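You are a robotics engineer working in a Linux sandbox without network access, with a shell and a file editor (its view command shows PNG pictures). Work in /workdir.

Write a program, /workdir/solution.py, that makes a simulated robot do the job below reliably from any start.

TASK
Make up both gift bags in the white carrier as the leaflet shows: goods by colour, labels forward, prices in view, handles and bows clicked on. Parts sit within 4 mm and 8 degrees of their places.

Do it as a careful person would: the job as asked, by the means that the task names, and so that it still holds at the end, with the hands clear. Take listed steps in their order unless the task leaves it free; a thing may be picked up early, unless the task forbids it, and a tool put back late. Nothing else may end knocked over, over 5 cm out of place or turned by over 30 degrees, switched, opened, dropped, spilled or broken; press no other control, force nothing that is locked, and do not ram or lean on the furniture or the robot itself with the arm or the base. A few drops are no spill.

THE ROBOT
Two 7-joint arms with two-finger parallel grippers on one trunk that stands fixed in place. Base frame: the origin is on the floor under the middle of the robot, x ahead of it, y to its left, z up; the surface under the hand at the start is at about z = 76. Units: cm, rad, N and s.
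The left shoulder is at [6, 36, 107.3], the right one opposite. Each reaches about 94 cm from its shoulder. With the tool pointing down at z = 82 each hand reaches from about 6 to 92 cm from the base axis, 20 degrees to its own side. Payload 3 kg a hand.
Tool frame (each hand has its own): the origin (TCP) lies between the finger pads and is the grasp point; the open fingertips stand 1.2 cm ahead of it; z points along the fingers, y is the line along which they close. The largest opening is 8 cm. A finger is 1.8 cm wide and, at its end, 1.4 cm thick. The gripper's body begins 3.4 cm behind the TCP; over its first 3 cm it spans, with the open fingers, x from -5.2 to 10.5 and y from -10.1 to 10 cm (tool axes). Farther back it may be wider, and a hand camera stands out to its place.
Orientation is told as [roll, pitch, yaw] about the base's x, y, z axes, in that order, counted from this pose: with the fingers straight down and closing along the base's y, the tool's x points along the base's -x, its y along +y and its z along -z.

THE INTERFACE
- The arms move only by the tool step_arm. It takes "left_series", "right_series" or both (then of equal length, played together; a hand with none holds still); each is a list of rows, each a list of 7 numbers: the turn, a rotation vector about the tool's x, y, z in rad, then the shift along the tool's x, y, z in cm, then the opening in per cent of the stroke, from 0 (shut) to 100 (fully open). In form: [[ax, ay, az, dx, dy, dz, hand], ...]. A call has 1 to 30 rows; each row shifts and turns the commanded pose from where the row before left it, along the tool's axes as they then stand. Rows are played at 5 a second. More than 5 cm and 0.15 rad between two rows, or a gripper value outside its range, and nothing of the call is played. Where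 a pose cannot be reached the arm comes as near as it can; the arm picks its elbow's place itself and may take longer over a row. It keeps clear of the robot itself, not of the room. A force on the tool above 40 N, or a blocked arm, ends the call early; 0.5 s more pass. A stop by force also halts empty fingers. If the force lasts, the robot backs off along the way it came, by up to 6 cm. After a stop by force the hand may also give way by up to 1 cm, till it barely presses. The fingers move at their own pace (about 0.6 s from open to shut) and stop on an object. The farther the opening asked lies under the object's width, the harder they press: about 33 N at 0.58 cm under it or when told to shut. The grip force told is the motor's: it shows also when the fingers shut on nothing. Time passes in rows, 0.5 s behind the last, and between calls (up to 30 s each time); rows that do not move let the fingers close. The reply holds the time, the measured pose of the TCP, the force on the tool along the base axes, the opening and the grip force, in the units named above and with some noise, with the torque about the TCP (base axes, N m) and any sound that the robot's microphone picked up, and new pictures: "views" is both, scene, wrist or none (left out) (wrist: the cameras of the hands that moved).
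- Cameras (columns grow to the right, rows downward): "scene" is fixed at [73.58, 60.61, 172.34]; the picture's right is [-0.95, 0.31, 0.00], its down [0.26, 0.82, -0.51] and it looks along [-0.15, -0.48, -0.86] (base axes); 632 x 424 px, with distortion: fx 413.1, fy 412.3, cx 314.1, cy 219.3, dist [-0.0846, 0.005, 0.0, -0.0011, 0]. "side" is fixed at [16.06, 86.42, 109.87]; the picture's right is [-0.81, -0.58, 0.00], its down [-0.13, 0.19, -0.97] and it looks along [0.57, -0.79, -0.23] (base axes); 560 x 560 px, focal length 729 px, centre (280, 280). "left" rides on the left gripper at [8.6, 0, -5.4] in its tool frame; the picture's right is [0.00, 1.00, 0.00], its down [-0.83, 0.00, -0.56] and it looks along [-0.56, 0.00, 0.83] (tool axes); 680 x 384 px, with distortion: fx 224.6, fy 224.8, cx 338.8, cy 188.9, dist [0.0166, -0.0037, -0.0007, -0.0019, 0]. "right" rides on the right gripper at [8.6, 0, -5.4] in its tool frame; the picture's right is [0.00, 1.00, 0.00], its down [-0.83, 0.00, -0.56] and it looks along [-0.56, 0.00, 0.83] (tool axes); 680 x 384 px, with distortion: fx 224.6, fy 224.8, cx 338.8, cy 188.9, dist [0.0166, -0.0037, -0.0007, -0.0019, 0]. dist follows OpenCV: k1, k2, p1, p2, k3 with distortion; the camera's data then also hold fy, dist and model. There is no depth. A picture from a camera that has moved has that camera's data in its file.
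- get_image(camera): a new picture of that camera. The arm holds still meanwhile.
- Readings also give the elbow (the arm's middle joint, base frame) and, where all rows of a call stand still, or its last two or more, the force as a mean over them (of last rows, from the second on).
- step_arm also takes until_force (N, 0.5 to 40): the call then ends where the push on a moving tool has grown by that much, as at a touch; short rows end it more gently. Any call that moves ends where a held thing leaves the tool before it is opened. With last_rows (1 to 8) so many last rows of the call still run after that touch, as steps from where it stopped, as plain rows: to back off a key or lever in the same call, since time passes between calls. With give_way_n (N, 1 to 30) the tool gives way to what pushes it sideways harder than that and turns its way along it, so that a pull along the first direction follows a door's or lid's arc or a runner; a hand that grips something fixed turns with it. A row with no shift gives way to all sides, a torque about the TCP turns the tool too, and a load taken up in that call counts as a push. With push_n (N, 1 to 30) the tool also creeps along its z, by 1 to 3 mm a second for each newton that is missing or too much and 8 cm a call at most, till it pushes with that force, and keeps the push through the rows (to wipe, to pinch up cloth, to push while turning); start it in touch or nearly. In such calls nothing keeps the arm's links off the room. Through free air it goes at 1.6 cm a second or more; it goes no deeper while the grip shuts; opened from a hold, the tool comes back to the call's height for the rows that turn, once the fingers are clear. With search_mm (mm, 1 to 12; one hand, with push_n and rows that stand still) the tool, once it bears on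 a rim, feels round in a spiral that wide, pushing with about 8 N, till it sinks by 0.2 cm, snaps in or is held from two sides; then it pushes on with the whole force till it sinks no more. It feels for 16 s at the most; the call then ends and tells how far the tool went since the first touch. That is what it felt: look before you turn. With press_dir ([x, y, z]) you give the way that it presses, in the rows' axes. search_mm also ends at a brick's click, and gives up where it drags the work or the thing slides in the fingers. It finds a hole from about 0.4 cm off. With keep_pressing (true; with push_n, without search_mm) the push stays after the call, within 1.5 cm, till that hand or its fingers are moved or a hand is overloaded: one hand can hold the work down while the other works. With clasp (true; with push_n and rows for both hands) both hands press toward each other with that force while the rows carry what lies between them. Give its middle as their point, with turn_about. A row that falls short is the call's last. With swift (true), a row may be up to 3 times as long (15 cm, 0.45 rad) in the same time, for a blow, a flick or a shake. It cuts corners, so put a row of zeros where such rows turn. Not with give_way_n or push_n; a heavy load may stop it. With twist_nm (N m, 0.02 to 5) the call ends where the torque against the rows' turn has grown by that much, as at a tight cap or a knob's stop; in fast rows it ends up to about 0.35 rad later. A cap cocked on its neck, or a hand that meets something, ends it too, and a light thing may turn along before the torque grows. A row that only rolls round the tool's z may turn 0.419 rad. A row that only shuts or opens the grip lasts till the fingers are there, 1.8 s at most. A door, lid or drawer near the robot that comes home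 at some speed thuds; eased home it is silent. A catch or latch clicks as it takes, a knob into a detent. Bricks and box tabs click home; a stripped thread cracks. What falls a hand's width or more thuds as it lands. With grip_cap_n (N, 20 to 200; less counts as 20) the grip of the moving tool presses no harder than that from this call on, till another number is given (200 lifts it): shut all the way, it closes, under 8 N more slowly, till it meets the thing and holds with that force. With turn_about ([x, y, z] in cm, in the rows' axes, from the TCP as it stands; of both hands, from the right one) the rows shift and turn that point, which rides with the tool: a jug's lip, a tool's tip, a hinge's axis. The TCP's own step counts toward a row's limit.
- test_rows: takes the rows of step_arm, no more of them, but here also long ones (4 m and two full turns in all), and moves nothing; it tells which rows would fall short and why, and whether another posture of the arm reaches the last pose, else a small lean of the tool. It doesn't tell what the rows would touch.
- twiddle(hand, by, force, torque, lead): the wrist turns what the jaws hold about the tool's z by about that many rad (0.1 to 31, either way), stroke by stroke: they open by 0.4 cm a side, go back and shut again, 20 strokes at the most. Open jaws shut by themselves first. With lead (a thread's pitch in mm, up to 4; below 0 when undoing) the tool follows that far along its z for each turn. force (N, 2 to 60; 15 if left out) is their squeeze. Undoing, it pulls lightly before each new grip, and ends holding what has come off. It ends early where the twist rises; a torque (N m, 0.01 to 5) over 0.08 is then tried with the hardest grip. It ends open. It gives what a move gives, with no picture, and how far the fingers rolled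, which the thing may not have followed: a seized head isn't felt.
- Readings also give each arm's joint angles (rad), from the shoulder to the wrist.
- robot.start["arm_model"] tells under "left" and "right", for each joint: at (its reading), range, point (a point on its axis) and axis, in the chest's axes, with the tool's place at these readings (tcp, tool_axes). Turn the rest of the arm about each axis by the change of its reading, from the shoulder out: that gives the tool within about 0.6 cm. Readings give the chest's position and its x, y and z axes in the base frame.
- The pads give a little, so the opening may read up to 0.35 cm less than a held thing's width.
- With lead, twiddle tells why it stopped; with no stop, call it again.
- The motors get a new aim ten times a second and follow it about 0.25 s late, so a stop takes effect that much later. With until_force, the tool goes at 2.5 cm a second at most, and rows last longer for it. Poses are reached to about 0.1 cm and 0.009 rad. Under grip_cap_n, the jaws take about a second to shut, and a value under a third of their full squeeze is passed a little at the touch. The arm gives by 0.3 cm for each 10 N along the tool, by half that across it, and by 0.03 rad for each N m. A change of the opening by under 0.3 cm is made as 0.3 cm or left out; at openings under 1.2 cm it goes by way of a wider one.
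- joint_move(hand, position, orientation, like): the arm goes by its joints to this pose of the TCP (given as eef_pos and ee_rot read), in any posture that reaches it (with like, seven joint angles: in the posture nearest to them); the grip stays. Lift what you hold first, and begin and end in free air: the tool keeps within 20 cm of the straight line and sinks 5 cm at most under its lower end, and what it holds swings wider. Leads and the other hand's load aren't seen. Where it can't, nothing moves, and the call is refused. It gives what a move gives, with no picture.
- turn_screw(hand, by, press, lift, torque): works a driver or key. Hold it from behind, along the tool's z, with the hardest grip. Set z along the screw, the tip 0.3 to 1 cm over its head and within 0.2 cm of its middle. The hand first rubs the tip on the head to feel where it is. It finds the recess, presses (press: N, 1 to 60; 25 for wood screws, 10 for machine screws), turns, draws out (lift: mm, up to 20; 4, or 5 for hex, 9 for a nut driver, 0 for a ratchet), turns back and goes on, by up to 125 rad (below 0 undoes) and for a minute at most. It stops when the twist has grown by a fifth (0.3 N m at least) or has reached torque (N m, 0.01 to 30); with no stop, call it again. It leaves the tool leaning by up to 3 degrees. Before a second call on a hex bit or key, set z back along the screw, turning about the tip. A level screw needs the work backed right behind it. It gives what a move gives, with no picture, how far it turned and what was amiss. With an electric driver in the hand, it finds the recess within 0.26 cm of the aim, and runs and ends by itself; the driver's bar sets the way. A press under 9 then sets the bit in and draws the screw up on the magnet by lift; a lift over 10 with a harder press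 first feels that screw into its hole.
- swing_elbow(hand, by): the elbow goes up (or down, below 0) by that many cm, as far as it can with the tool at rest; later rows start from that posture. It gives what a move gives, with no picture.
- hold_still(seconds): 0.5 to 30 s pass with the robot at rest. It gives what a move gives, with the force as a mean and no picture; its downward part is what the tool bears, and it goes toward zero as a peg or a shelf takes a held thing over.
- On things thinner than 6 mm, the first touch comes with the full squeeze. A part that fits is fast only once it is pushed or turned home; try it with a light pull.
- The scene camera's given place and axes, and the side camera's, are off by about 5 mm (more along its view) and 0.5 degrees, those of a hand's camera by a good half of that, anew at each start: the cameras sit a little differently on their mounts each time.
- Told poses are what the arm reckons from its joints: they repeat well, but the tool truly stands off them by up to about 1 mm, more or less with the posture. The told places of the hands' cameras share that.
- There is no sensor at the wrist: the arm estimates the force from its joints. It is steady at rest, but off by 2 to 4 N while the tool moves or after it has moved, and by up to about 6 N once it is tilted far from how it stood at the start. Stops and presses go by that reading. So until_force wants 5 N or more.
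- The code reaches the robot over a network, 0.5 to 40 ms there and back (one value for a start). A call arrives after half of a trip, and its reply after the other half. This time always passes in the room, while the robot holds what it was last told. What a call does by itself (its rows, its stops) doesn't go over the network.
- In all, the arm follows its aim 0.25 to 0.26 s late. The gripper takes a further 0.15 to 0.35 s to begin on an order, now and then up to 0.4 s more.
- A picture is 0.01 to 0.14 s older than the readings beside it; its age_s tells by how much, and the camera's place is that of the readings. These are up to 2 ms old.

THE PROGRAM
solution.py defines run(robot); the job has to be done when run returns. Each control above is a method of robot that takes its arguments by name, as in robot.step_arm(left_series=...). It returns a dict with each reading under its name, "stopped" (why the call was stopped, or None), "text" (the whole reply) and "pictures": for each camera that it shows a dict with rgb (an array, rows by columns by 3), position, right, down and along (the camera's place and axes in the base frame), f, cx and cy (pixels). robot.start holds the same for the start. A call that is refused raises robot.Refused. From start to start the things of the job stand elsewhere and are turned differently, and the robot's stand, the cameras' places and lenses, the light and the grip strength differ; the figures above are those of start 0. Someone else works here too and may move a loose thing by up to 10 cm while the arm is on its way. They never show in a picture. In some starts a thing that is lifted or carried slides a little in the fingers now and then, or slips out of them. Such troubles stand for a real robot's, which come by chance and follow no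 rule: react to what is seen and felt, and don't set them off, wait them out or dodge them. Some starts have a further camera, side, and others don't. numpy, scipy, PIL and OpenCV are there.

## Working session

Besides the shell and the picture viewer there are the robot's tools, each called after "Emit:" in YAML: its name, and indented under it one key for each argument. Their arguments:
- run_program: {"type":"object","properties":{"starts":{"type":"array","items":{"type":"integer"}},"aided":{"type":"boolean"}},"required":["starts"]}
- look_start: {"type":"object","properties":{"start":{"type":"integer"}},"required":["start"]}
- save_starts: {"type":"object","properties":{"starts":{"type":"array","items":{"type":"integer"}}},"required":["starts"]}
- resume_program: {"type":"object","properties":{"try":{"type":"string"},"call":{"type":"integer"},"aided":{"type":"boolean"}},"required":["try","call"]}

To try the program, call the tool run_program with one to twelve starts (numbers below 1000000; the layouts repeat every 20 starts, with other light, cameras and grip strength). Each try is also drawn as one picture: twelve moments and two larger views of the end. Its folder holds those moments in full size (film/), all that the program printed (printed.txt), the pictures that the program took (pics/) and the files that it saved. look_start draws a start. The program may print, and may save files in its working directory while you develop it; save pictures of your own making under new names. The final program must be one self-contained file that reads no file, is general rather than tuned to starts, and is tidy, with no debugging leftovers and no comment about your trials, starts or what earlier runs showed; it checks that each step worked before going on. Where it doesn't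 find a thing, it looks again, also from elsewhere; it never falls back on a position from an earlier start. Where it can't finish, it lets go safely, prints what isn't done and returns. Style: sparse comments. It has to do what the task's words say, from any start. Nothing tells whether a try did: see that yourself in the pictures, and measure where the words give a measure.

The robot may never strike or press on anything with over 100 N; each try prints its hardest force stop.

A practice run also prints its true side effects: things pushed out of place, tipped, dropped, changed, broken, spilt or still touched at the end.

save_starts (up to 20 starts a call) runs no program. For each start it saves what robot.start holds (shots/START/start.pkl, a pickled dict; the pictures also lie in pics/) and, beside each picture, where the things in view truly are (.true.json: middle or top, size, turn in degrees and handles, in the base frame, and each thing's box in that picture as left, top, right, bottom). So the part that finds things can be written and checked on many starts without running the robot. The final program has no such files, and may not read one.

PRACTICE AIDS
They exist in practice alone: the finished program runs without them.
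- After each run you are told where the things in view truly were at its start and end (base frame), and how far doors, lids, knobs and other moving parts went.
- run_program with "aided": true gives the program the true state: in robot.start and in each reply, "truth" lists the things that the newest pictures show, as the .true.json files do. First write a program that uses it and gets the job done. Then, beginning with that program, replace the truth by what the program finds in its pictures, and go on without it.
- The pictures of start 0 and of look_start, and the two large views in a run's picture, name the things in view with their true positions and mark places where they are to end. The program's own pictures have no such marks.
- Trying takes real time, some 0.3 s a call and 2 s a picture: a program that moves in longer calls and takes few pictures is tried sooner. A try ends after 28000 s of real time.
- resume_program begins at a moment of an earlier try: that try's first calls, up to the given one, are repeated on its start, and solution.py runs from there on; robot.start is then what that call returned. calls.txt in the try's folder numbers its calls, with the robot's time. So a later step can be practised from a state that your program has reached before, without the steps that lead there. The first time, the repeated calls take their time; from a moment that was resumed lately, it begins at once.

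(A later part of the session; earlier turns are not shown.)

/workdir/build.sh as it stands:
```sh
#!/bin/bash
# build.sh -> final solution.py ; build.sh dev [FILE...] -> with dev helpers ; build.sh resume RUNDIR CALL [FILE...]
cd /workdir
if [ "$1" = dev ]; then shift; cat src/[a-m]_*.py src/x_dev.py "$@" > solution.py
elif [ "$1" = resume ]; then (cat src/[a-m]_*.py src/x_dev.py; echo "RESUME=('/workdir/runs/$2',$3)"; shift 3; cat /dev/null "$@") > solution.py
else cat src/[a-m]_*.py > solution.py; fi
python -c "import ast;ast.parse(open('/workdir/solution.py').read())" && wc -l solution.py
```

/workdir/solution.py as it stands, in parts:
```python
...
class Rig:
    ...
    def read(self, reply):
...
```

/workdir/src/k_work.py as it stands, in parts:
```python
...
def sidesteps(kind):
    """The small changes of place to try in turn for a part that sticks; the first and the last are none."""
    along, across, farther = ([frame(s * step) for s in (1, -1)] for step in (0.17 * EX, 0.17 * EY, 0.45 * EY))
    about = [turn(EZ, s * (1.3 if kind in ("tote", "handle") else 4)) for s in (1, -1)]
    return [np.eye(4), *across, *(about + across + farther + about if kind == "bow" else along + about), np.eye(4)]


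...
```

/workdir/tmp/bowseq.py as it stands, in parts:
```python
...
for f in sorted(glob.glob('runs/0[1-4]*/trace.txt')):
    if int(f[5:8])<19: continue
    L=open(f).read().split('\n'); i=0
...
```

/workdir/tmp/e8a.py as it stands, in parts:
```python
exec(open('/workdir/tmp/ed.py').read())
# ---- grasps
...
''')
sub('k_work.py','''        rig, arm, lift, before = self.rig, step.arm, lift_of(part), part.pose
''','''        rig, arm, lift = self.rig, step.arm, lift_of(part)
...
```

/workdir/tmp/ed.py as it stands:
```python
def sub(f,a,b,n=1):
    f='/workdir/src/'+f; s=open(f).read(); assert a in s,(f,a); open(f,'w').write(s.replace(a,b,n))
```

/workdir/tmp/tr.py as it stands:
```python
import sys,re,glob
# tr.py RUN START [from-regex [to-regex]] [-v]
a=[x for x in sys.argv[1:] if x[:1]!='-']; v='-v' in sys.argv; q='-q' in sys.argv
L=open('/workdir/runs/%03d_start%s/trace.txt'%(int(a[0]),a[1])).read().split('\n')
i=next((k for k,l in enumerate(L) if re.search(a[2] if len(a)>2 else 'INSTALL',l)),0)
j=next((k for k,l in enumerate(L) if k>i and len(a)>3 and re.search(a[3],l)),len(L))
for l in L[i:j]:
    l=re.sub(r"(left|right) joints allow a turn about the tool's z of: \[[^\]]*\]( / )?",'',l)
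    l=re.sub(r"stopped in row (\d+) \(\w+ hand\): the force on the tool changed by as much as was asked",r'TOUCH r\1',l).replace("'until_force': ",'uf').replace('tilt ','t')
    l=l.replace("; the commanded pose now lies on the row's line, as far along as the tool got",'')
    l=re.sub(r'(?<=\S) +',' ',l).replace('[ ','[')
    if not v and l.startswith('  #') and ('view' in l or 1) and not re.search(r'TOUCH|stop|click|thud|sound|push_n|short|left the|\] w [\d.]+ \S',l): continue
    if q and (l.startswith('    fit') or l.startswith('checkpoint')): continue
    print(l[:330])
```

Emit:
run_program:
  starts: [225,205,238,259,201,215]
  aided: true

```text
start 225: the program ran to its end; ended at 1487 s after 656 calls; force stops 0; side effects: none; picture: runs/046_start225/film.png
truly, at the start (base frame, cm): white bag carrier middle [69.0, -6.0, 77.2], turned -90.0 degrees; purple gift tote middle [71.3, 36.2, 81.5], turned -89.0 degrees; violet shower gel middle [57.8, -47.6, 85.3], turned -91.0 degrees; violet body mist middle [67.6, -36.7, 86.5], turned 89.0 degrees; purple rose pouf middle [55.3, 20.9, 81.4], turned -89.0 degrees; price flag middle [69.9, 20.5, 81.5], turned -89.0 degrees; orange gift tote middle [57.5, 35.9, 81.5], turned -89.0 degrees; citrus shower gel middle [66.0, -47.8, 85.3], turned -91.0 degrees; citrus body mist middle [55.7, -38.6, 86.5], turned -87.0 degrees; orange rose pouf middle [62.9, 21.1, 81.4], turned -89.0 degrees; price flag middle [75.4, 20.6, 81.5], turned -89.0 degrees; purple tote handle middle [76.0, -38.5, 85.0], turned -91.0 degrees; purple clip bow middle [53.8, -26.6, 78.0], turned -117.0 degrees; orange tote handle middle [81.5, -38.6, 85.0], turned -91.0 degrees; orange clip bow middle [67.5,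 -24.1, 79.2], turned 173.0 degrees; bag board middle [64.5, 29.9, 77.5], turned -89.0 degrees
truly, at the end (base frame, cm): white bag carrier middle [69.0, -6.0, 77.2], turned -90.0 degrees; purple gift tote middle [69.0, 2.8, 81.7], turned -89.0 degrees; violet shower gel middle [71.5, 5.5, 85.9], turned -91.0 degrees; violet body mist middle [71.7, -0.7, 87.1], turned -87.0 degrees; purple rose pouf middle [66.4, 4.6, 86.1], turned -89.0 degrees; price flag middle [64.3, -19.0, 86.2], turned -89.0 degrees; orange gift tote middle [68.9, -14.7, 81.7], turned -90.0 degrees; citrus shower gel middle [71.5, -11.9, 85.9], turned -89.0 degrees; citrus body mist middle [71.4, -18.3, 87.1], turned -88.0 degrees; orange rose pouf middle [66.3, -12.7, 86.1], turned -88.0 degrees; price flag middle [64.4, -1.6, 86.2], turned -89.0 degrees; purple tote handle middle [69.0, 2.8, 91.8], turned -89.0 degrees; purple clip bow middle [69.0, 2.8, 102.2], turned -90.0 degrees; orange tote handle middle [68.9, -14.7, 91.8], turned -89.0 degrees; orange clip bow middle [68.9, -14.7, 102.2], turned -89.0 degrees; 25 dollar hang tag middle [53.8, 53.7, 76.0], turned 177.0 degrees
the purple tote is not where it was
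the orange gel is not where it was
Both bags are made up.
real 1704s calls 656

start 205: the program ran to its end; ended at 1572 s after 671 calls; force stops 0; side effects: none; picture: runs/046_start205/film.png
truly, at the start (base frame, cm): white bag carrier middle [69.0, -6.0, 77.2], turned -90.0 degrees; purple gift tote middle [71.3, 36.2, 81.5], turned -89.0 degrees; violet shower gel middle [57.8, -47.6, 85.3], turned -91.0 degrees; violet body mist middle [67.6, -36.7, 86.5], turned 89.0 degrees; purple rose pouf middle [55.3, 20.9, 81.4], turned -89.0 degrees; price flag middle [69.9, 20.5, 81.5], turned -89.0 degrees; orange gift tote middle [57.5, 35.9, 81.5], turned -89.0 degrees; citrus shower gel middle [66.0, -47.8, 85.3], turned -91.0 degrees; citrus body mist middle [55.7, -38.6, 86.5], turned -87.0 degrees; orange rose pouf middle [62.9, 21.1, 81.4], turned -89.0 degrees; price flag middle [75.4, 20.6, 81.5], turned -89.0 degrees; purple tote handle middle [76.0, -38.5, 85.0], turned -91.0 degrees; purple clip bow middle [53.8, -26.6, 78.0], turned -117.0 degrees; orange tote handle middle [81.5, -38.6, 85.0], turned -91.0 degrees; orange clip bow middle [67.5, -24.1, 79.2], turned 173.0 degrees; gift bag leaflet middle [84.2, 15.0, 90.8], turned -90.0 degrees
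truly, at the end (base frame, cm): white bag carrier middle [69.0, -6.0, 77.2], turned -90.0 degrees; purple gift tote middle [68.9, 2.7, 81.7], turned -90.0 degrees; violet shower gel middle [71.5, 5.3, 85.9], turned -91.0 degrees; violet body mist middle [71.6, -0.8, 87.1], turned -88.0 degrees; purple rose pouf middle [66.2, 4.6, 86.1], turned -89.0 degrees; price flag middle [64.3, -19.1, 86.2], turned -90.0 degrees; orange gift tote middle [68.9, -14.7, 81.7], turned -90.0 degrees; citrus shower gel middle [71.6, -11.9, 85.9], turned -90.0 degrees; citrus body mist middle [71.4, -18.3, 87.1], turned -87.0 degrees; orange rose pouf middle [66.4, -12.7, 86.1], turned -90.0 degrees; price flag middle [64.4, -1.7, 86.2], turned -89.0 degrees; purple tote handle middle [68.9, 2.7, 91.8], turned -89.0 degrees; purple clip bow middle [68.9, 2.7, 102.2], turned -91.0 degrees; orange tote handle middle [68.9, -14.7, 91.8], turned -90.0 degrees; orange clip bow middle [68.9, -14.7, 102.2], turned -88.0 degrees; 25 dollar hang tag middle [53.8, 53.7, 76.0], turned 177.0 degrees
stopped in row 5 (left hand): the held thing left the tool; the commanded pose is now the measured one
the orange pouf slipped out of the hand
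Both bags are made up.
real 1765s calls 671

start 238: the program ran to its end; ended at 1359 s after 596 calls; force stops 0; side effects: none; picture: runs/046_start238/film.png
truly, at the start (base frame, cm): white bag carrier middle [73.9, -11.0, 77.2], turned -90.0 degrees; purple gift tote middle [77.4, 27.7, 81.5], turned -90.0 degrees; violet shower gel middle [62.6, -53.0, 85.3], turned -93.0 degrees; violet body mist middle [75.9, -44.8, 86.5], turned 146.0 degrees; purple rose pouf middle [63.7, 22.7, 81.4], turned -175.0 degrees; price flag middle [75.7, 12.0, 81.5], turned -90.0 degrees; orange gift tote middle [63.5, 34.7, 81.5], turned -90.0 degrees; citrus shower gel middle [74.0, -53.2, 85.3], turned 131.0 degrees; citrus body mist middle [63.0, -44.5, 86.5], turned -93.0 degrees; orange rose pouf middle [61.5, 5.1, 80.6], turned 78.0 degrees; price flag middle [81.2, 12.0, 81.5], turned -90.0 degrees; purple tote handle middle [81.1, -44.4, 85.0], turned -93.0 degrees; purple clip bow middle [59.3, -34.4, 78.0], turned 71.0 degrees; orange tote handle middle [86.6, -44.7, 85.0], turned -93.0 degrees; orange clip bow middle [71.6, -35.8, 80.9], turned -93.0 degrees; water glass middle [60.0, -73.3, 81.3], turned -90.0 degrees
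truly, at the end (base frame, cm): white bag carrier middle [73.9, -11.0, 77.2], turned -90.0 degrees; purple gift tote middle [73.8, -2.3, 81.7], turned -91.0 degrees; violet shower gel middle [76.5, 0.4, 85.9], turned -89.0 degrees; violet body mist middle [76.3, -6.1, 87.1], turned -92.0 degrees; purple rose pouf middle [71.4, -0.4, 86.1], turned -91.0 degrees; price flag middle [69.5, -24.1, 86.2], turned -90.0 degrees; orange gift tote middle [73.8, -19.7, 81.7], turned -90.0 degrees; citrus shower gel middle [76.4, -17.0, 85.9], turned -89.0 degrees; citrus body mist middle [76.2, -23.4, 87.1], turned -90.0 degrees; orange rose pouf middle [71.2, -17.8, 86.1], turned -92.0 degrees; price flag middle [69.5, -6.7, 86.2], turned -91.0 degrees; purple tote handle middle [73.8, -2.3, 91.8], turned -91.0 degrees; purple clip bow middle [73.8, -2.3, 102.2], turned -93.0 degrees; orange tote handle middle [73.8, -19.7, 91.8], turned -90.0 degrees; orange clip bow middle [73.7, -19.7, 102.2], turned -89.0 degrees; 25 dollar hang tag middle [58.8, 48.7, 76.0], turned 177.0 degrees
Both bags are made up.
real 1576s calls 596

start 259: the program ran to its end; ended at 1345 s after 577 calls; force stops 0; side effects: none; picture: runs/046_start259/film.png
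truly, at the start (base frame, cm): white bag carrier middle [69.0, 9.0, 77.2], turned -90.0 degrees; purple gift tote middle [72.4, 47.7, 81.5], turned -90.0 degrees; violet shower gel middle [56.8, -32.9, 85.3], turned -90.0 degrees; violet body mist middle [80.7, 0.7, 78.3], turned 3.0 degrees; purple rose pouf middle [56.1, 32.7, 81.4], turned -90.0 degrees; price flag middle [70.7, 32.0, 81.5], turned -90.0 degrees; orange gift tote middle [57.3, 49.1, 81.5], turned 70.0 degrees; citrus shower gel middle [67.1, -33.2, 85.3], turned -10.0 degrees; citrus body mist middle [66.8, -25.6, 86.5], turned -123.0 degrees; orange rose pouf middle [63.7, 32.7, 81.4], turned -90.0 degrees; price flag middle [76.2, 32.0, 81.5], turned -90.0 degrees; purple tote handle middle [74.8, -23.5, 85.0], turned -90.0 degrees; purple clip bow middle [57.7, -10.5, 78.2], turned 172.0 degrees; orange tote handle middle [80.3, -23.5, 85.0], turned -90.0 degrees; orange clip bow middle [65.0, -15.3, 80.9], turned -90.0 degrees; bottle board middle [67.8, -23.5, 78.4], turned -90.0 degrees
truly, at the end (base frame, cm): white bag carrier middle [69.0, 9.0, 77.2], turned -90.0 degrees; purple gift tote middle [69.1, 17.7, 81.7], turned -90.0 degrees; violet shower gel middle [71.6, 20.4, 85.9], turned -87.0 degrees; violet body mist middle [71.8, 13.9, 87.1], turned -91.0 degrees; purple rose pouf middle [66.5, 19.6, 86.1], turned -90.0 degrees; price flag middle [64.3, -4.2, 86.2], turned -90.0 degrees; orange gift tote middle [68.9, 0.2, 81.7], turned -90.0 degrees; citrus shower gel middle [71.4, 2.8, 85.9], turned -93.0 degrees; citrus body mist middle [71.4, -3.5, 87.1], turned -90.0 degrees; orange rose pouf middle [66.3, 2.1, 86.1], turned -91.0 degrees; price flag middle [64.7, 13.2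, 86.2], turned -88.0 degrees; purple tote handle middle [69.1, 17.7, 91.8], turned -90.0 degrees; purple clip bow middle [69.1, 17.7, 102.2], turned -90.0 degrees; orange tote handle middle [68.9, 0.2, 91.8], turned -90.0 degrees; orange clip bow middle [68.9, 0.2, 102.2], turned -90.0 degrees; empty gift bag back handle middle [66.5, -59.8, 100.7], turned -88.0 degrees
the purple mist is not where it was
Both bags are made up.
real 1557s calls 577

start 201: the program ran to its end; ended at 1496 s after 646 calls; force stops 0; side effects: none; picture: runs/046_start201/film.png
truly, at the start (base frame, cm): white bag carrier middle [74.0, -1.0, 77.2], turned -90.0 degrees; purple gift tote middle [77.4, 37.7, 81.5], turned -90.0 degrees; violet shower gel middle [61.8, -42.9, 85.3], turned -90.0 degrees; violet body mist middle [83.8, -21.6, 86.5], turned -97.0 degrees; purple rose pouf middle [61.1, 22.7, 81.4], turned -90.0 degrees; price flag middle [75.7, 22.0, 81.5], turned -90.0 degrees; orange gift tote middle [63.6, 37.7, 81.5], turned -90.0 degrees; citrus shower gel middle [70.0, -42.9, 85.3], turned -90.0 degrees; citrus body mist middle [59.3, -33.7, 86.5], turned 50.0 degrees; orange rose pouf middle [68.7, 22.7, 81.4], turned -90.0 degrees; price flag middle [81.2, 22.0, 81.5], turned -90.0 degrees; purple tote handle middle [79.8, -33.5, 85.0], turned -90.0 degrees; purple clip bow middle [57.3, -21.5, 77.9], turned 78.0 degrees; orange tote handle middle [85.3, -33.5, 85.0], turned -90.0 degrees; orange clip bow middle [67.3, -24.2, 78.8], turned -97.0 degrees; bag board middle [70.5, 31.5, 77.5], turned -90.0 degrees
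truly, at the end (base frame, cm): white bag carrier middle [74.0, -1.0, 77.2], turned -90.0 degrees; purple gift tote middle [74.0, 7.8, 81.7], turned -91.0 degrees; violet shower gel middle [76.8, 10.3, 85.9], turned -88.0 degrees; violet body mist middle [76.5, 4.0, 87.1], turned -91.0 degrees; purple rose pouf middle [71.4, 9.8, 86.1], turned -91.0 degrees; price flag middle [69.7, -14.2, 86.2], turned -90.0 degrees; orange gift tote middle [74.0, -9.8, 81.7], turned -90.0 degrees; citrus shower gel middle [76.6, -7.2, 85.9], turned -94.0 degrees; citrus body mist middle [76.6, -13.5, 87.1], turned -92.0 degrees; orange rose pouf middle [71.4, -7.8, 86.1], turned -91.0 degrees; price flag middle [69.7, 3.5, 86.2], turned -91.0 degrees; purple tote handle middle [74.0, 7.8, 91.8], turned -90.0 degrees; purple clip bow middle [74.0, 7.8, 102.2], turned -93.0 degrees; orange tote handle middle [74.0, -9.8, 91.8], turned -90.0 degrees; orange clip bow middle [74.0, -9.8, 102.2], turned -90.0 degrees; empty gift bag back handle middle [71.5, -69.8, 100.7], turned -88.0 degrees
stopped in row 7 (left hand): the held thing left the tool; the commanded pose is now the measured one
the orange tote slipped out of the hand
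stopped in row 11 (left hand): the held thing left the tool; the commanded pose is now the measured one
the orange tote slipped out of the hand
Both bags are made up.
real 1690s calls 646

start 215: the program ran to its end; ended at 1130 s after 506 calls; force stops 0; side effects: none; picture: runs/046_start215/film.png
truly, at the start (base frame, cm): white bag carrier middle [66.4, 5.7, 77.2], turned -83.0 degrees; purple gift tote middle [71.1, 45.1, 81.5], turned -89.0 degrees; violet shower gel middle [57.7, -36.6, 85.3], turned -92.0 degrees; violet body mist middle [66.2, -28.3, 86.5], turned -92.0 degrees; purple rose pouf middle [55.1, 29.8, 81.4], turned -89.0 degrees; price flag middle [69.8, 29.4, 81.5], turned -89.0 degrees; orange gift tote middle [57.3, 44.8, 81.5], turned -89.0 degrees; citrus shower gel middle [65.9, -36.8, 85.3], turned -92.0 degrees; citrus body mist middle [59.2, -29.4, 86.5], turned -87.0 degrees; orange rose pouf middle [62.7, 29.9, 81.4], turned -89.0 degrees; price flag middle [75.2, 29.5, 81.5], turned -89.0 degrees; purple tote handle middle [76.0, -27.7, 85.0], turned -92.0 degrees; purple clip bow middle [54.6, -18.9, 78.1], turned 77.0 degrees; orange tote handle middle [81.5, -27.9, 85.0], turned -92.0 degrees; orange clip bow middle [68.7, -22.9, 78.2], turned -163.0 degrees; bottle board middle [69.0, -27.5, 78.4], turned -92.0 degrees
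truly, at the end (base frame, cm): white bag carrier middle [66.4, 5.7, 77.2], turned -83.0 degrees; purple gift tote middle [65.4, 14.4, 81.7], turned -83.0 degrees; violet shower gel middle [67.7, 17.3, 85.9], turned -82.0 degrees; violet body mist middle [68.6, 11.0, 87.1], turned -84.0 degrees; purple rose pouf middle [62.7, 16.0, 86.1], turned -85.0 degrees; price flag middle [63.4, -7.8, 86.2], turned -84.0 degrees; orange gift tote middle [67.5, -3.0, 81.7], turned -84.0 degrees; citrus shower gel middle [69.8, -0.1, 85.9], turned -85.0 degrees; citrus body mist middle [70.4, -6.3, 87.1], turned -83.0 degrees; orange rose pouf middle [64.9, -1.3, 86.1], turned -86.0 degrees; price flag middle [61.4, 9.4, 86.2], turned -83.0 degrees; purple tote handle middle [65.4, 14.4, 91.8], turned -82.0 degrees; purple clip bow middle [65.4, 14.4, 102.2], turned -84.0 degrees; orange tote handle middle [67.5, -3.0, 91.8], turned -84.0 degrees; orange clip bow middle [67.5, -3.0, 102.2], turned -85.0 degrees; empty gift bag back handle middle [66.5, -64.8, 100.7], turned -88.0 degrees
Both bags are made up.
real 1353s calls 506
```

```bash
cd /workdir; sed -i 's/<19: continue/<int(__import__("sys").argv[1]): continue/' tmp/bowseq.py; python tmp/bowseq.py 46; for s in 225 205; do python tmp/tr.py 046 $s "ORANGE BOW" "ORANGE TOTE" -q | cut -c1-170 | head -20; done; python tmp/tr.py 046 201 "ORANGE TOTE" "PURPLE TOTE" | cut -c1-170 | head -40; grep -h "board s" runs/046*/trace.txt | tr -d '\n'; grep -h "fit clip" runs/046*/trace.txt | cut -c1-190
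```

```text
046_start201 p ok 0.00 | 0.83 0.76 * 0.08
046_start225 p ok 0.05 | 0.77 0.79 0.79 1.15 * -0.02
046_start259 p ok 0.03 | 0.89 0.89 1.25 1.00 * 0.07
[((True, 1), 9), ((True, 3), 1), ((True, 5), 2)]
[0.16  0.162 0.17  0.18  0.195 0.207 0.21 ] 6.0 0.023333333333333334 0.05925462944877059
ORANGE BOW INSTALL
 orange bow inspect
    find orange bow False s0.40 err [-0.09 0.06 -0.2 ] yaw 3.5 t60.4/59
   plan took 9s
 orange bow fetch left rest c18.5 w6.2 [2.08 0.31 4.88|-121.3 23.8 148.1]
 orange bow rest
  #64 169.7 l 12 {uf6} [58.25 -4.92 78.04] F [-0.1 -1.5 0. ] w 5.28 TOUCH r9
 = orange bow None False real 441s
ORANGE BOW INSTALL
 orange bow inspect
    find orange bow True s0.46 [67.14 -27.12 77.33|61.1 0.1 176.1] err [-0.15 0.04 -0.18] yaw 3.1 t61.1/59
   plan took 8s
 orange bow fetch left rest c17.4 w6.2 [2.08 0.31 4.88|-121.3 23.8 148.1]
  #57 156.0 l 2 [65.08 -22.76 79.94] F [-1. -2.4 1.1] w 5.15 stopped in row 2 (left hand): the held thing left the tool; the commanded pose is now the measured one
  #59 158.1 l 2 [65.08 -22.76 79.94] F [-1. -2.4 1.2] w 4.7 stopped in row 2 (left hand): the held thing left the tool; the commanded pose is now the measured one
  #60 158.8 l 2 [65.08 -22.76 79.94] F [-1.2 -2.9 1.5] w 4.22 stopped in row 2 (left hand): the held thing left the tool; the commanded pose is now the measured one
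  #61 160.3 l 2 [65.09 -22.76 79.95] F [-0.8 -2.7 1.4] w 3.83 stopped in row 2 (left hand): the held thing left the tool; the commanded pose is now the measured one
 orange bow rest
  #69 181.2 l 11 {uf6} [56.23 -6.85 77.97] F [0.5 -0.9 3.9] w 4.3 TOUCH r8
 = orange bow None False real 440s
ORANGE TOTE INSTALL
checkpoint 37
 orange tote fetch left seat c2.7 w0.3 [-6.30 2.20 7.20|180.0 0.0 -90.0]
    fit [16] orange tote s0.70 n521 d [-0.08 -0.01 0.02|-0.1 -0.0 -0.1] err [-0.03 0.08 0.05] yaw 0.0 t0.1/0 
 orange tote seat
  #45 102.6 l 23 [66.25 43.57 105.77] F [-1.3 0.2 1.2] w 0.0 heard: thud / stopped in row 7 (left hand): the held thing left the tool; the commanded pose is now the measu
   !! seat Trouble stopped in row 7 (left hand): the held thing left the tool; the commanded pose is now the measured one
 orange tote seek
    fit [24, 23, 26, 20, 34, 25, 18, 19] leaflet s0.98/0.98 n707 d [0.00 0.02 -0.02|-0.2 0.0 0.0] 
    fit [34, 26, 35, 27, 32, 24, 31, 23] carrier s0.92/0.92 n5759 d [0.00 0.00 0.01|0.0 -0.0 0.0] err [-0.01 -0.01 -0.08] yaw -0.0 t0.1/0 
    fit [21, 24, 27, 25, 28, 19, 23, 26] flag s0.93/0.94 n741 d [0.02 0.05 -0.08|-0.2 -0.2 -0.1] err [0.04 -0.01 -0.03] yaw 1.0 t3.0/3 
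    fit [21, 24, 20, 27, 28, 25, 19, 34] flag s0.90/0.90 n611 d [0.00 0.00 -0.10|-0.5 0.3 1.7] err [0.1 -0.01 -0.04] yaw 1.7 t1.6/3 
    fit [20, 17, 18, 19, 21, 24, 28, 22] purple tote s0.54/0.54 n2940 d [0.06 0.04 0.00|-0.1 -0.0 0.0] err [0.01 -0.04 -0.06] yaw 0.1 t0.1/0 
    find orange tote True s0.61 [65.22 37.35 76.72|-0.1 -0.0 -88.8] err [0.02 -0.04 -0.03] yaw 0.2 t0.1/0
    fit [32, 36, 35, 26, 33, 31, 29, 27] purple mist s0.76/0.76 n1994 d [0.00 -0.01 0.01|-0.0 -0.0 -0.1] err [-0.04 -0.02 -0.06] yaw -1.5 t0.2/0 
    fit [31, 30, 36, 32, 29, 34, 33, 28] orange mist s0.60/0.59 n913 d [-0.02 -0.01 -0.02|0.0 0.2 -1.5] err [0.05 -0.04 0.03] yaw 3.7 t0.1/0 
    fit [29, 30, 36, 31, 32, 34, 28, 33] purple gel s0.61/0.60 n774 d [-0.00 0.01 0.00|0.0 0.1 -0.0] err [-0.15 -0. -0.04] yaw -0.8 t1.1/0 
    fit [30, 29, 36, 32, 31, 33, 34, 28] orange gel s0.58/0.57 n714 d [0.00 0.00 0.00|-0.1 -0.1 -0.3] err [0.07 0.11 -0.12] yaw 4.0 t0.8/0 
    fit [21, 18, 27, 23, 19, 24, 25, 26] purple pouf s0.90/0.90 n446 d [0.03 0.02 0.01|0.1 0.1 -0.3] err [-0.05 0.04 -0.09] yaw 0.8 t0.1/0 
    fit [18, 21, 24, 27, 26, 23, 25, 20] orange pouf s0.83/0.84 n339 d [0.03 0.00 -0.01|-0.2 -0.1 0.2] err [0. 0.06 -0.16] yaw 1.2 t0.5/0 
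    fit [32, 29, 31, 30, 33, 34, 27, 36] purple handle s0.76/0.76 n1357 d [-0.00 -0.00 0.00|-0.0 -0.1 0.0] err [-0. -0. -0.14] yaw -0.2 t0.4/0 
    fit [32, 31, 33, 30, 29, 27, 36, 28] orange handle s0.51/0.51 n766 d [0.01 0.01 0.00|0.1 -0.1 -0.0] err [-0.11 0.02 -0.15] yaw 0.1 t0.5/0 
    fit [31, 33, 34, 32, 36, 35, 30, 29] purple bow s0.62/0.62 n723 d [-0.03 -0.01 0.02|0.5 -0.7 0.9] err [0.01 -0. -0.05] yaw -0.1 t70.1/67 
    fit [35, 32, 31, 34, 33, 36, 30, 29] orange bow s0.56/0.56 n626 d [-0.01 0.01 0.02|0.2 0.0 0.8] err [0.09 -0.01 -0.1 ] yaw 0.2 t102.5/101 
 orange tote fetch left seat c2.7 w0.3 [-6.30 2.20 7.20|180.0 0.0 -90.0]
    fit [37] orange tote s0.71 n542 d [-0.08 -0.04 0.05|0.0 -0.0 -0.1] err [-0.02 0.04 0.02] yaw 0.1 t0.1/0 
 orange tote seat
  #105 245.6 l 29 [67.09 43.77 110.18] F [0.5 0.5 -1.3] w 0.0 heard: thud / stopped in row 11 (left hand): the held thing left the tool; the commanded pose is now the mea
   !! seat Trouble stopped in row 11 (left hand): the held thing left the tool; the commanded pose is now the measured one
 orange tote seek
    fit [40, 44, 41, 46, 53, 45, 43, 42] leaflet s0.98/0.98 n926 d [0.02 0.02 -0.00|0.0 -0.0 -0.0] 
    fit [53, 46, 54, 47, 51, 50, 44, 55] carrier s0.92/0.92 n5744 d [0.01 -0.01 0.01|-0.0 0.0 -0.0] err [-0.01 -0.02 -0.06] yaw -0.0 t0.1/0 
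    fit [39, 42, 47, 45, 40, 44, 53, 46] flag s0.93/0.93 n944 d [0.00 0.05 0.02|0.2 0.2 -0.4] err [0.09 -0.01 -0.01] yaw 0.6 t2.8/3 
    fit [39, 42, 47, 45, 41, 53, 40, 44] flag s0.90/0.90 n767 d [-0.00 0.03 0.06|-0.3 0.5 -0.4] err [0.13 -0.01 0.01] yaw 1.3 t1.9/3 
    fit [41, 38, 39, 40, 42, 43, 44, 46] purple tote s0.58/0.58 n3687 d [-0.01 0.00 -0.02|0.1 0.0 -0.0] err [0.01 -0.03 -0.08] yaw 0.1 t0.1/0 
    find orange tote True s0.62 [64.18 37.38 76.70|-0.0 0.0 -88.9] err [-0.01 -0.02 -0.05] yaw 0.1 t0.0/0
    fit [51, 55, 54, 46, 52, 50, 48, 47] purple mist s0.75/0.75 n1960 d [0.00 -0.01 0.03|0.0 0.0 0.2] err [-0.05 -0.02 -0.03] yaw -1.3 t0.2/0 
    fit [50, 49, 55, 51, 48, 53, 52, 40] orange mist s0.59/0.58 n879 d [0.01 0.01 0.00|-0.1 -0.2 -2.1] err [0.05 -0.02 0.04] yaw 1.6 t0.2/0 
    fit [48, 49, 55, 50, 51, 53, 52, 40] purple gel s0.57/0.57 n716 d [-0.00 -0.01 -0.01|-0.1 0.0 0.3] err [-0.15 -0. -0.04] yaw -0.5 t1.1/0 
    fit [49, 48, 55, 51, 50, 52, 53, 40] orange gel s0.56/0.56 n679 d [0.01 -0.00 -0.01|-0.1 -0.0 -0.7] err [0.07 0.1 -0.13] yaw 3.3 t0.8/0 
   board s0.87 n231   board s0.91 n199   board s0.86 n192   board s0.84 n334   board s0.88 n325   board s0.89 n321   board s0.85 n352   board s0.88 n338   board s0.86 n331   board s0.89 n385   board s0.88 n323   board s0.87 n316   board s0.91 n291   board s0.91 n259   board s0.90 n239   board s0.94 n392   board s0.92 n358   board s0.95 n369   board s0.84 n348   board s0.85 n330   board s0.83 n322   board s0.89 n383   board s0.89 n366   board s0.89 n362   board s0.92 n320   board s0.92 n294   board s0.90 n291   board s0.96 n231   board s0.95 n130   board s0.97 n36   board s0.90 n201   board s0.88 n154   board s0.88 n148   board s0.89 n326   board s0.86 n293   board s0.89 n286    fit clip ['0.74', '0.42', '0.40',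 '0.74', '0.80'] d [0.02 -0.00 -0.05|0.9 -0.2 -0.3] err [ 0.05 -0.12  0.02] yaw 1.6 tilt 5.6/5
    fit clip ['0.71', '0.34', '0.42', '0.71', '0.79'] d [0.01 -0.02 -0.02|-1.0 0.0 -0.3] err [ 0.02 -0.17 -0.09] yaw -1.2 tilt 6.7/7
    fit clip ['0.62', '0.41', '0.42', '0.62', '0.78'] d [0.06 0.00 -0.07|-1.7 -0.0 -0.2] err [-0.09 -0.04 -0.02] yaw -0.1 tilt 2.5/2
    fit clip ['0.82', '0.79', '0.62', '0.82', '0.75'] d [0.01 0.11 -0.06|-1.2 -0.5 0.4] err [-0.06 -0.09  0.03] yaw -3.1 tilt 0.6/2
    fit clip ['0.70', '0.32', '0.43', '0.70', '0.75'] d [0.03 0.04 -0.03|-1.8 -0.2 -0.2] err [-0.06 -0.08  0.13] yaw 0.4 tilt 4.9/6
    fit clip ['0.61', '0.39', '0.61', '0.61', '0.81'] d [0.08 0.01 -0.03|-0.6 -0.4 0.8] err [-0.07 -0.07  0.08] yaw -1.4 tilt 6.6/7
    fit clip ['0.62', '0.46', '0.31', '0.62', '0.68'] d [0.02 -0.17 0.00|-5.2 -0.2 0.7] err [ 0.02 -0.06  0.02] yaw -5.0 tilt 10.7/10
    fit clip ['0.71', '0.43', '0.37', '0.71', '0.67'] d [-0.00 0.15 -0.09|1.7 -0.5 -0.3] err [-0.04 -0.11 -0.02] yaw -4.8 tilt 0.8/2
    fit clip ['0.61', '0.36', '0.34', '0.61', '0.76'] d [0.13 0.17 -0.06|1.6 -0.3 1.8] err [-0.04 -0.05  0.01] yaw -1.8 tilt 4.6/7
    fit clip ['0.71', '0.71', '0.43', '0.71', '0.84'] d [0.01 0.10 -0.03|-1.1 -0.1 -0.3] err [-0.07 -0.05  0.01] yaw 1.1 tilt 3.6/3
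    fit clip ['0.77', '0.50', '0.35', '0.77', '0.79'] d [0.06 0.06 -0.02|-1.0 -0.1 0.2] err [-0.08 -0.04 -0.06] yaw -3.0 tilt 2.8/3
    fit clip ['0.56', '0.32', '0.38', '0.56', '0.71'] d [-0.06 0.04 -0.16|-2.8 -0.3 -0.0] err [ 0.03 -0.01  0.04] yaw -3.2 tilt 10.0/9
    fit clip ['0.51', '0.31', '0.30', '0.51', '0.72'] d [-0.04 -0.07 -0.07|-1.4 -0.2 0.6] err [ 0.01 -0.1   0.08] yaw -5.2 tilt 2.0/2
    fit clip ['0.78', '0.45', '0.49', '0.78', '0.80'] d [0.08 -0.01 -0.00|-0.3 -0.0 0.2] err [ 0.06 -0.11  0.13] yaw -1.6 tilt 2.2/4
```

```bash
cd /workdir && cat > tmp/e.py <<'EOF'
exec(open('tmp/ed.py').read())
sub('k_work.py','''else 4)) for s in (1, -1)]''','''else 4)) for s in (-1, 1)]''')
EOF
python tmp/e.py; ./build.sh; python -m pyflakes solution.py 2>&1 | head; cp solution.py tmp/solution_047.py; cp -r src tmp/src_047; rm -rf runs/04[0-5]*/pics; df -h /workdir | tail -1
```

```text
2464 solution.py
python3.13: No module named pyflakes
/dev/vda        252G  4.7G   77G   6% /
```

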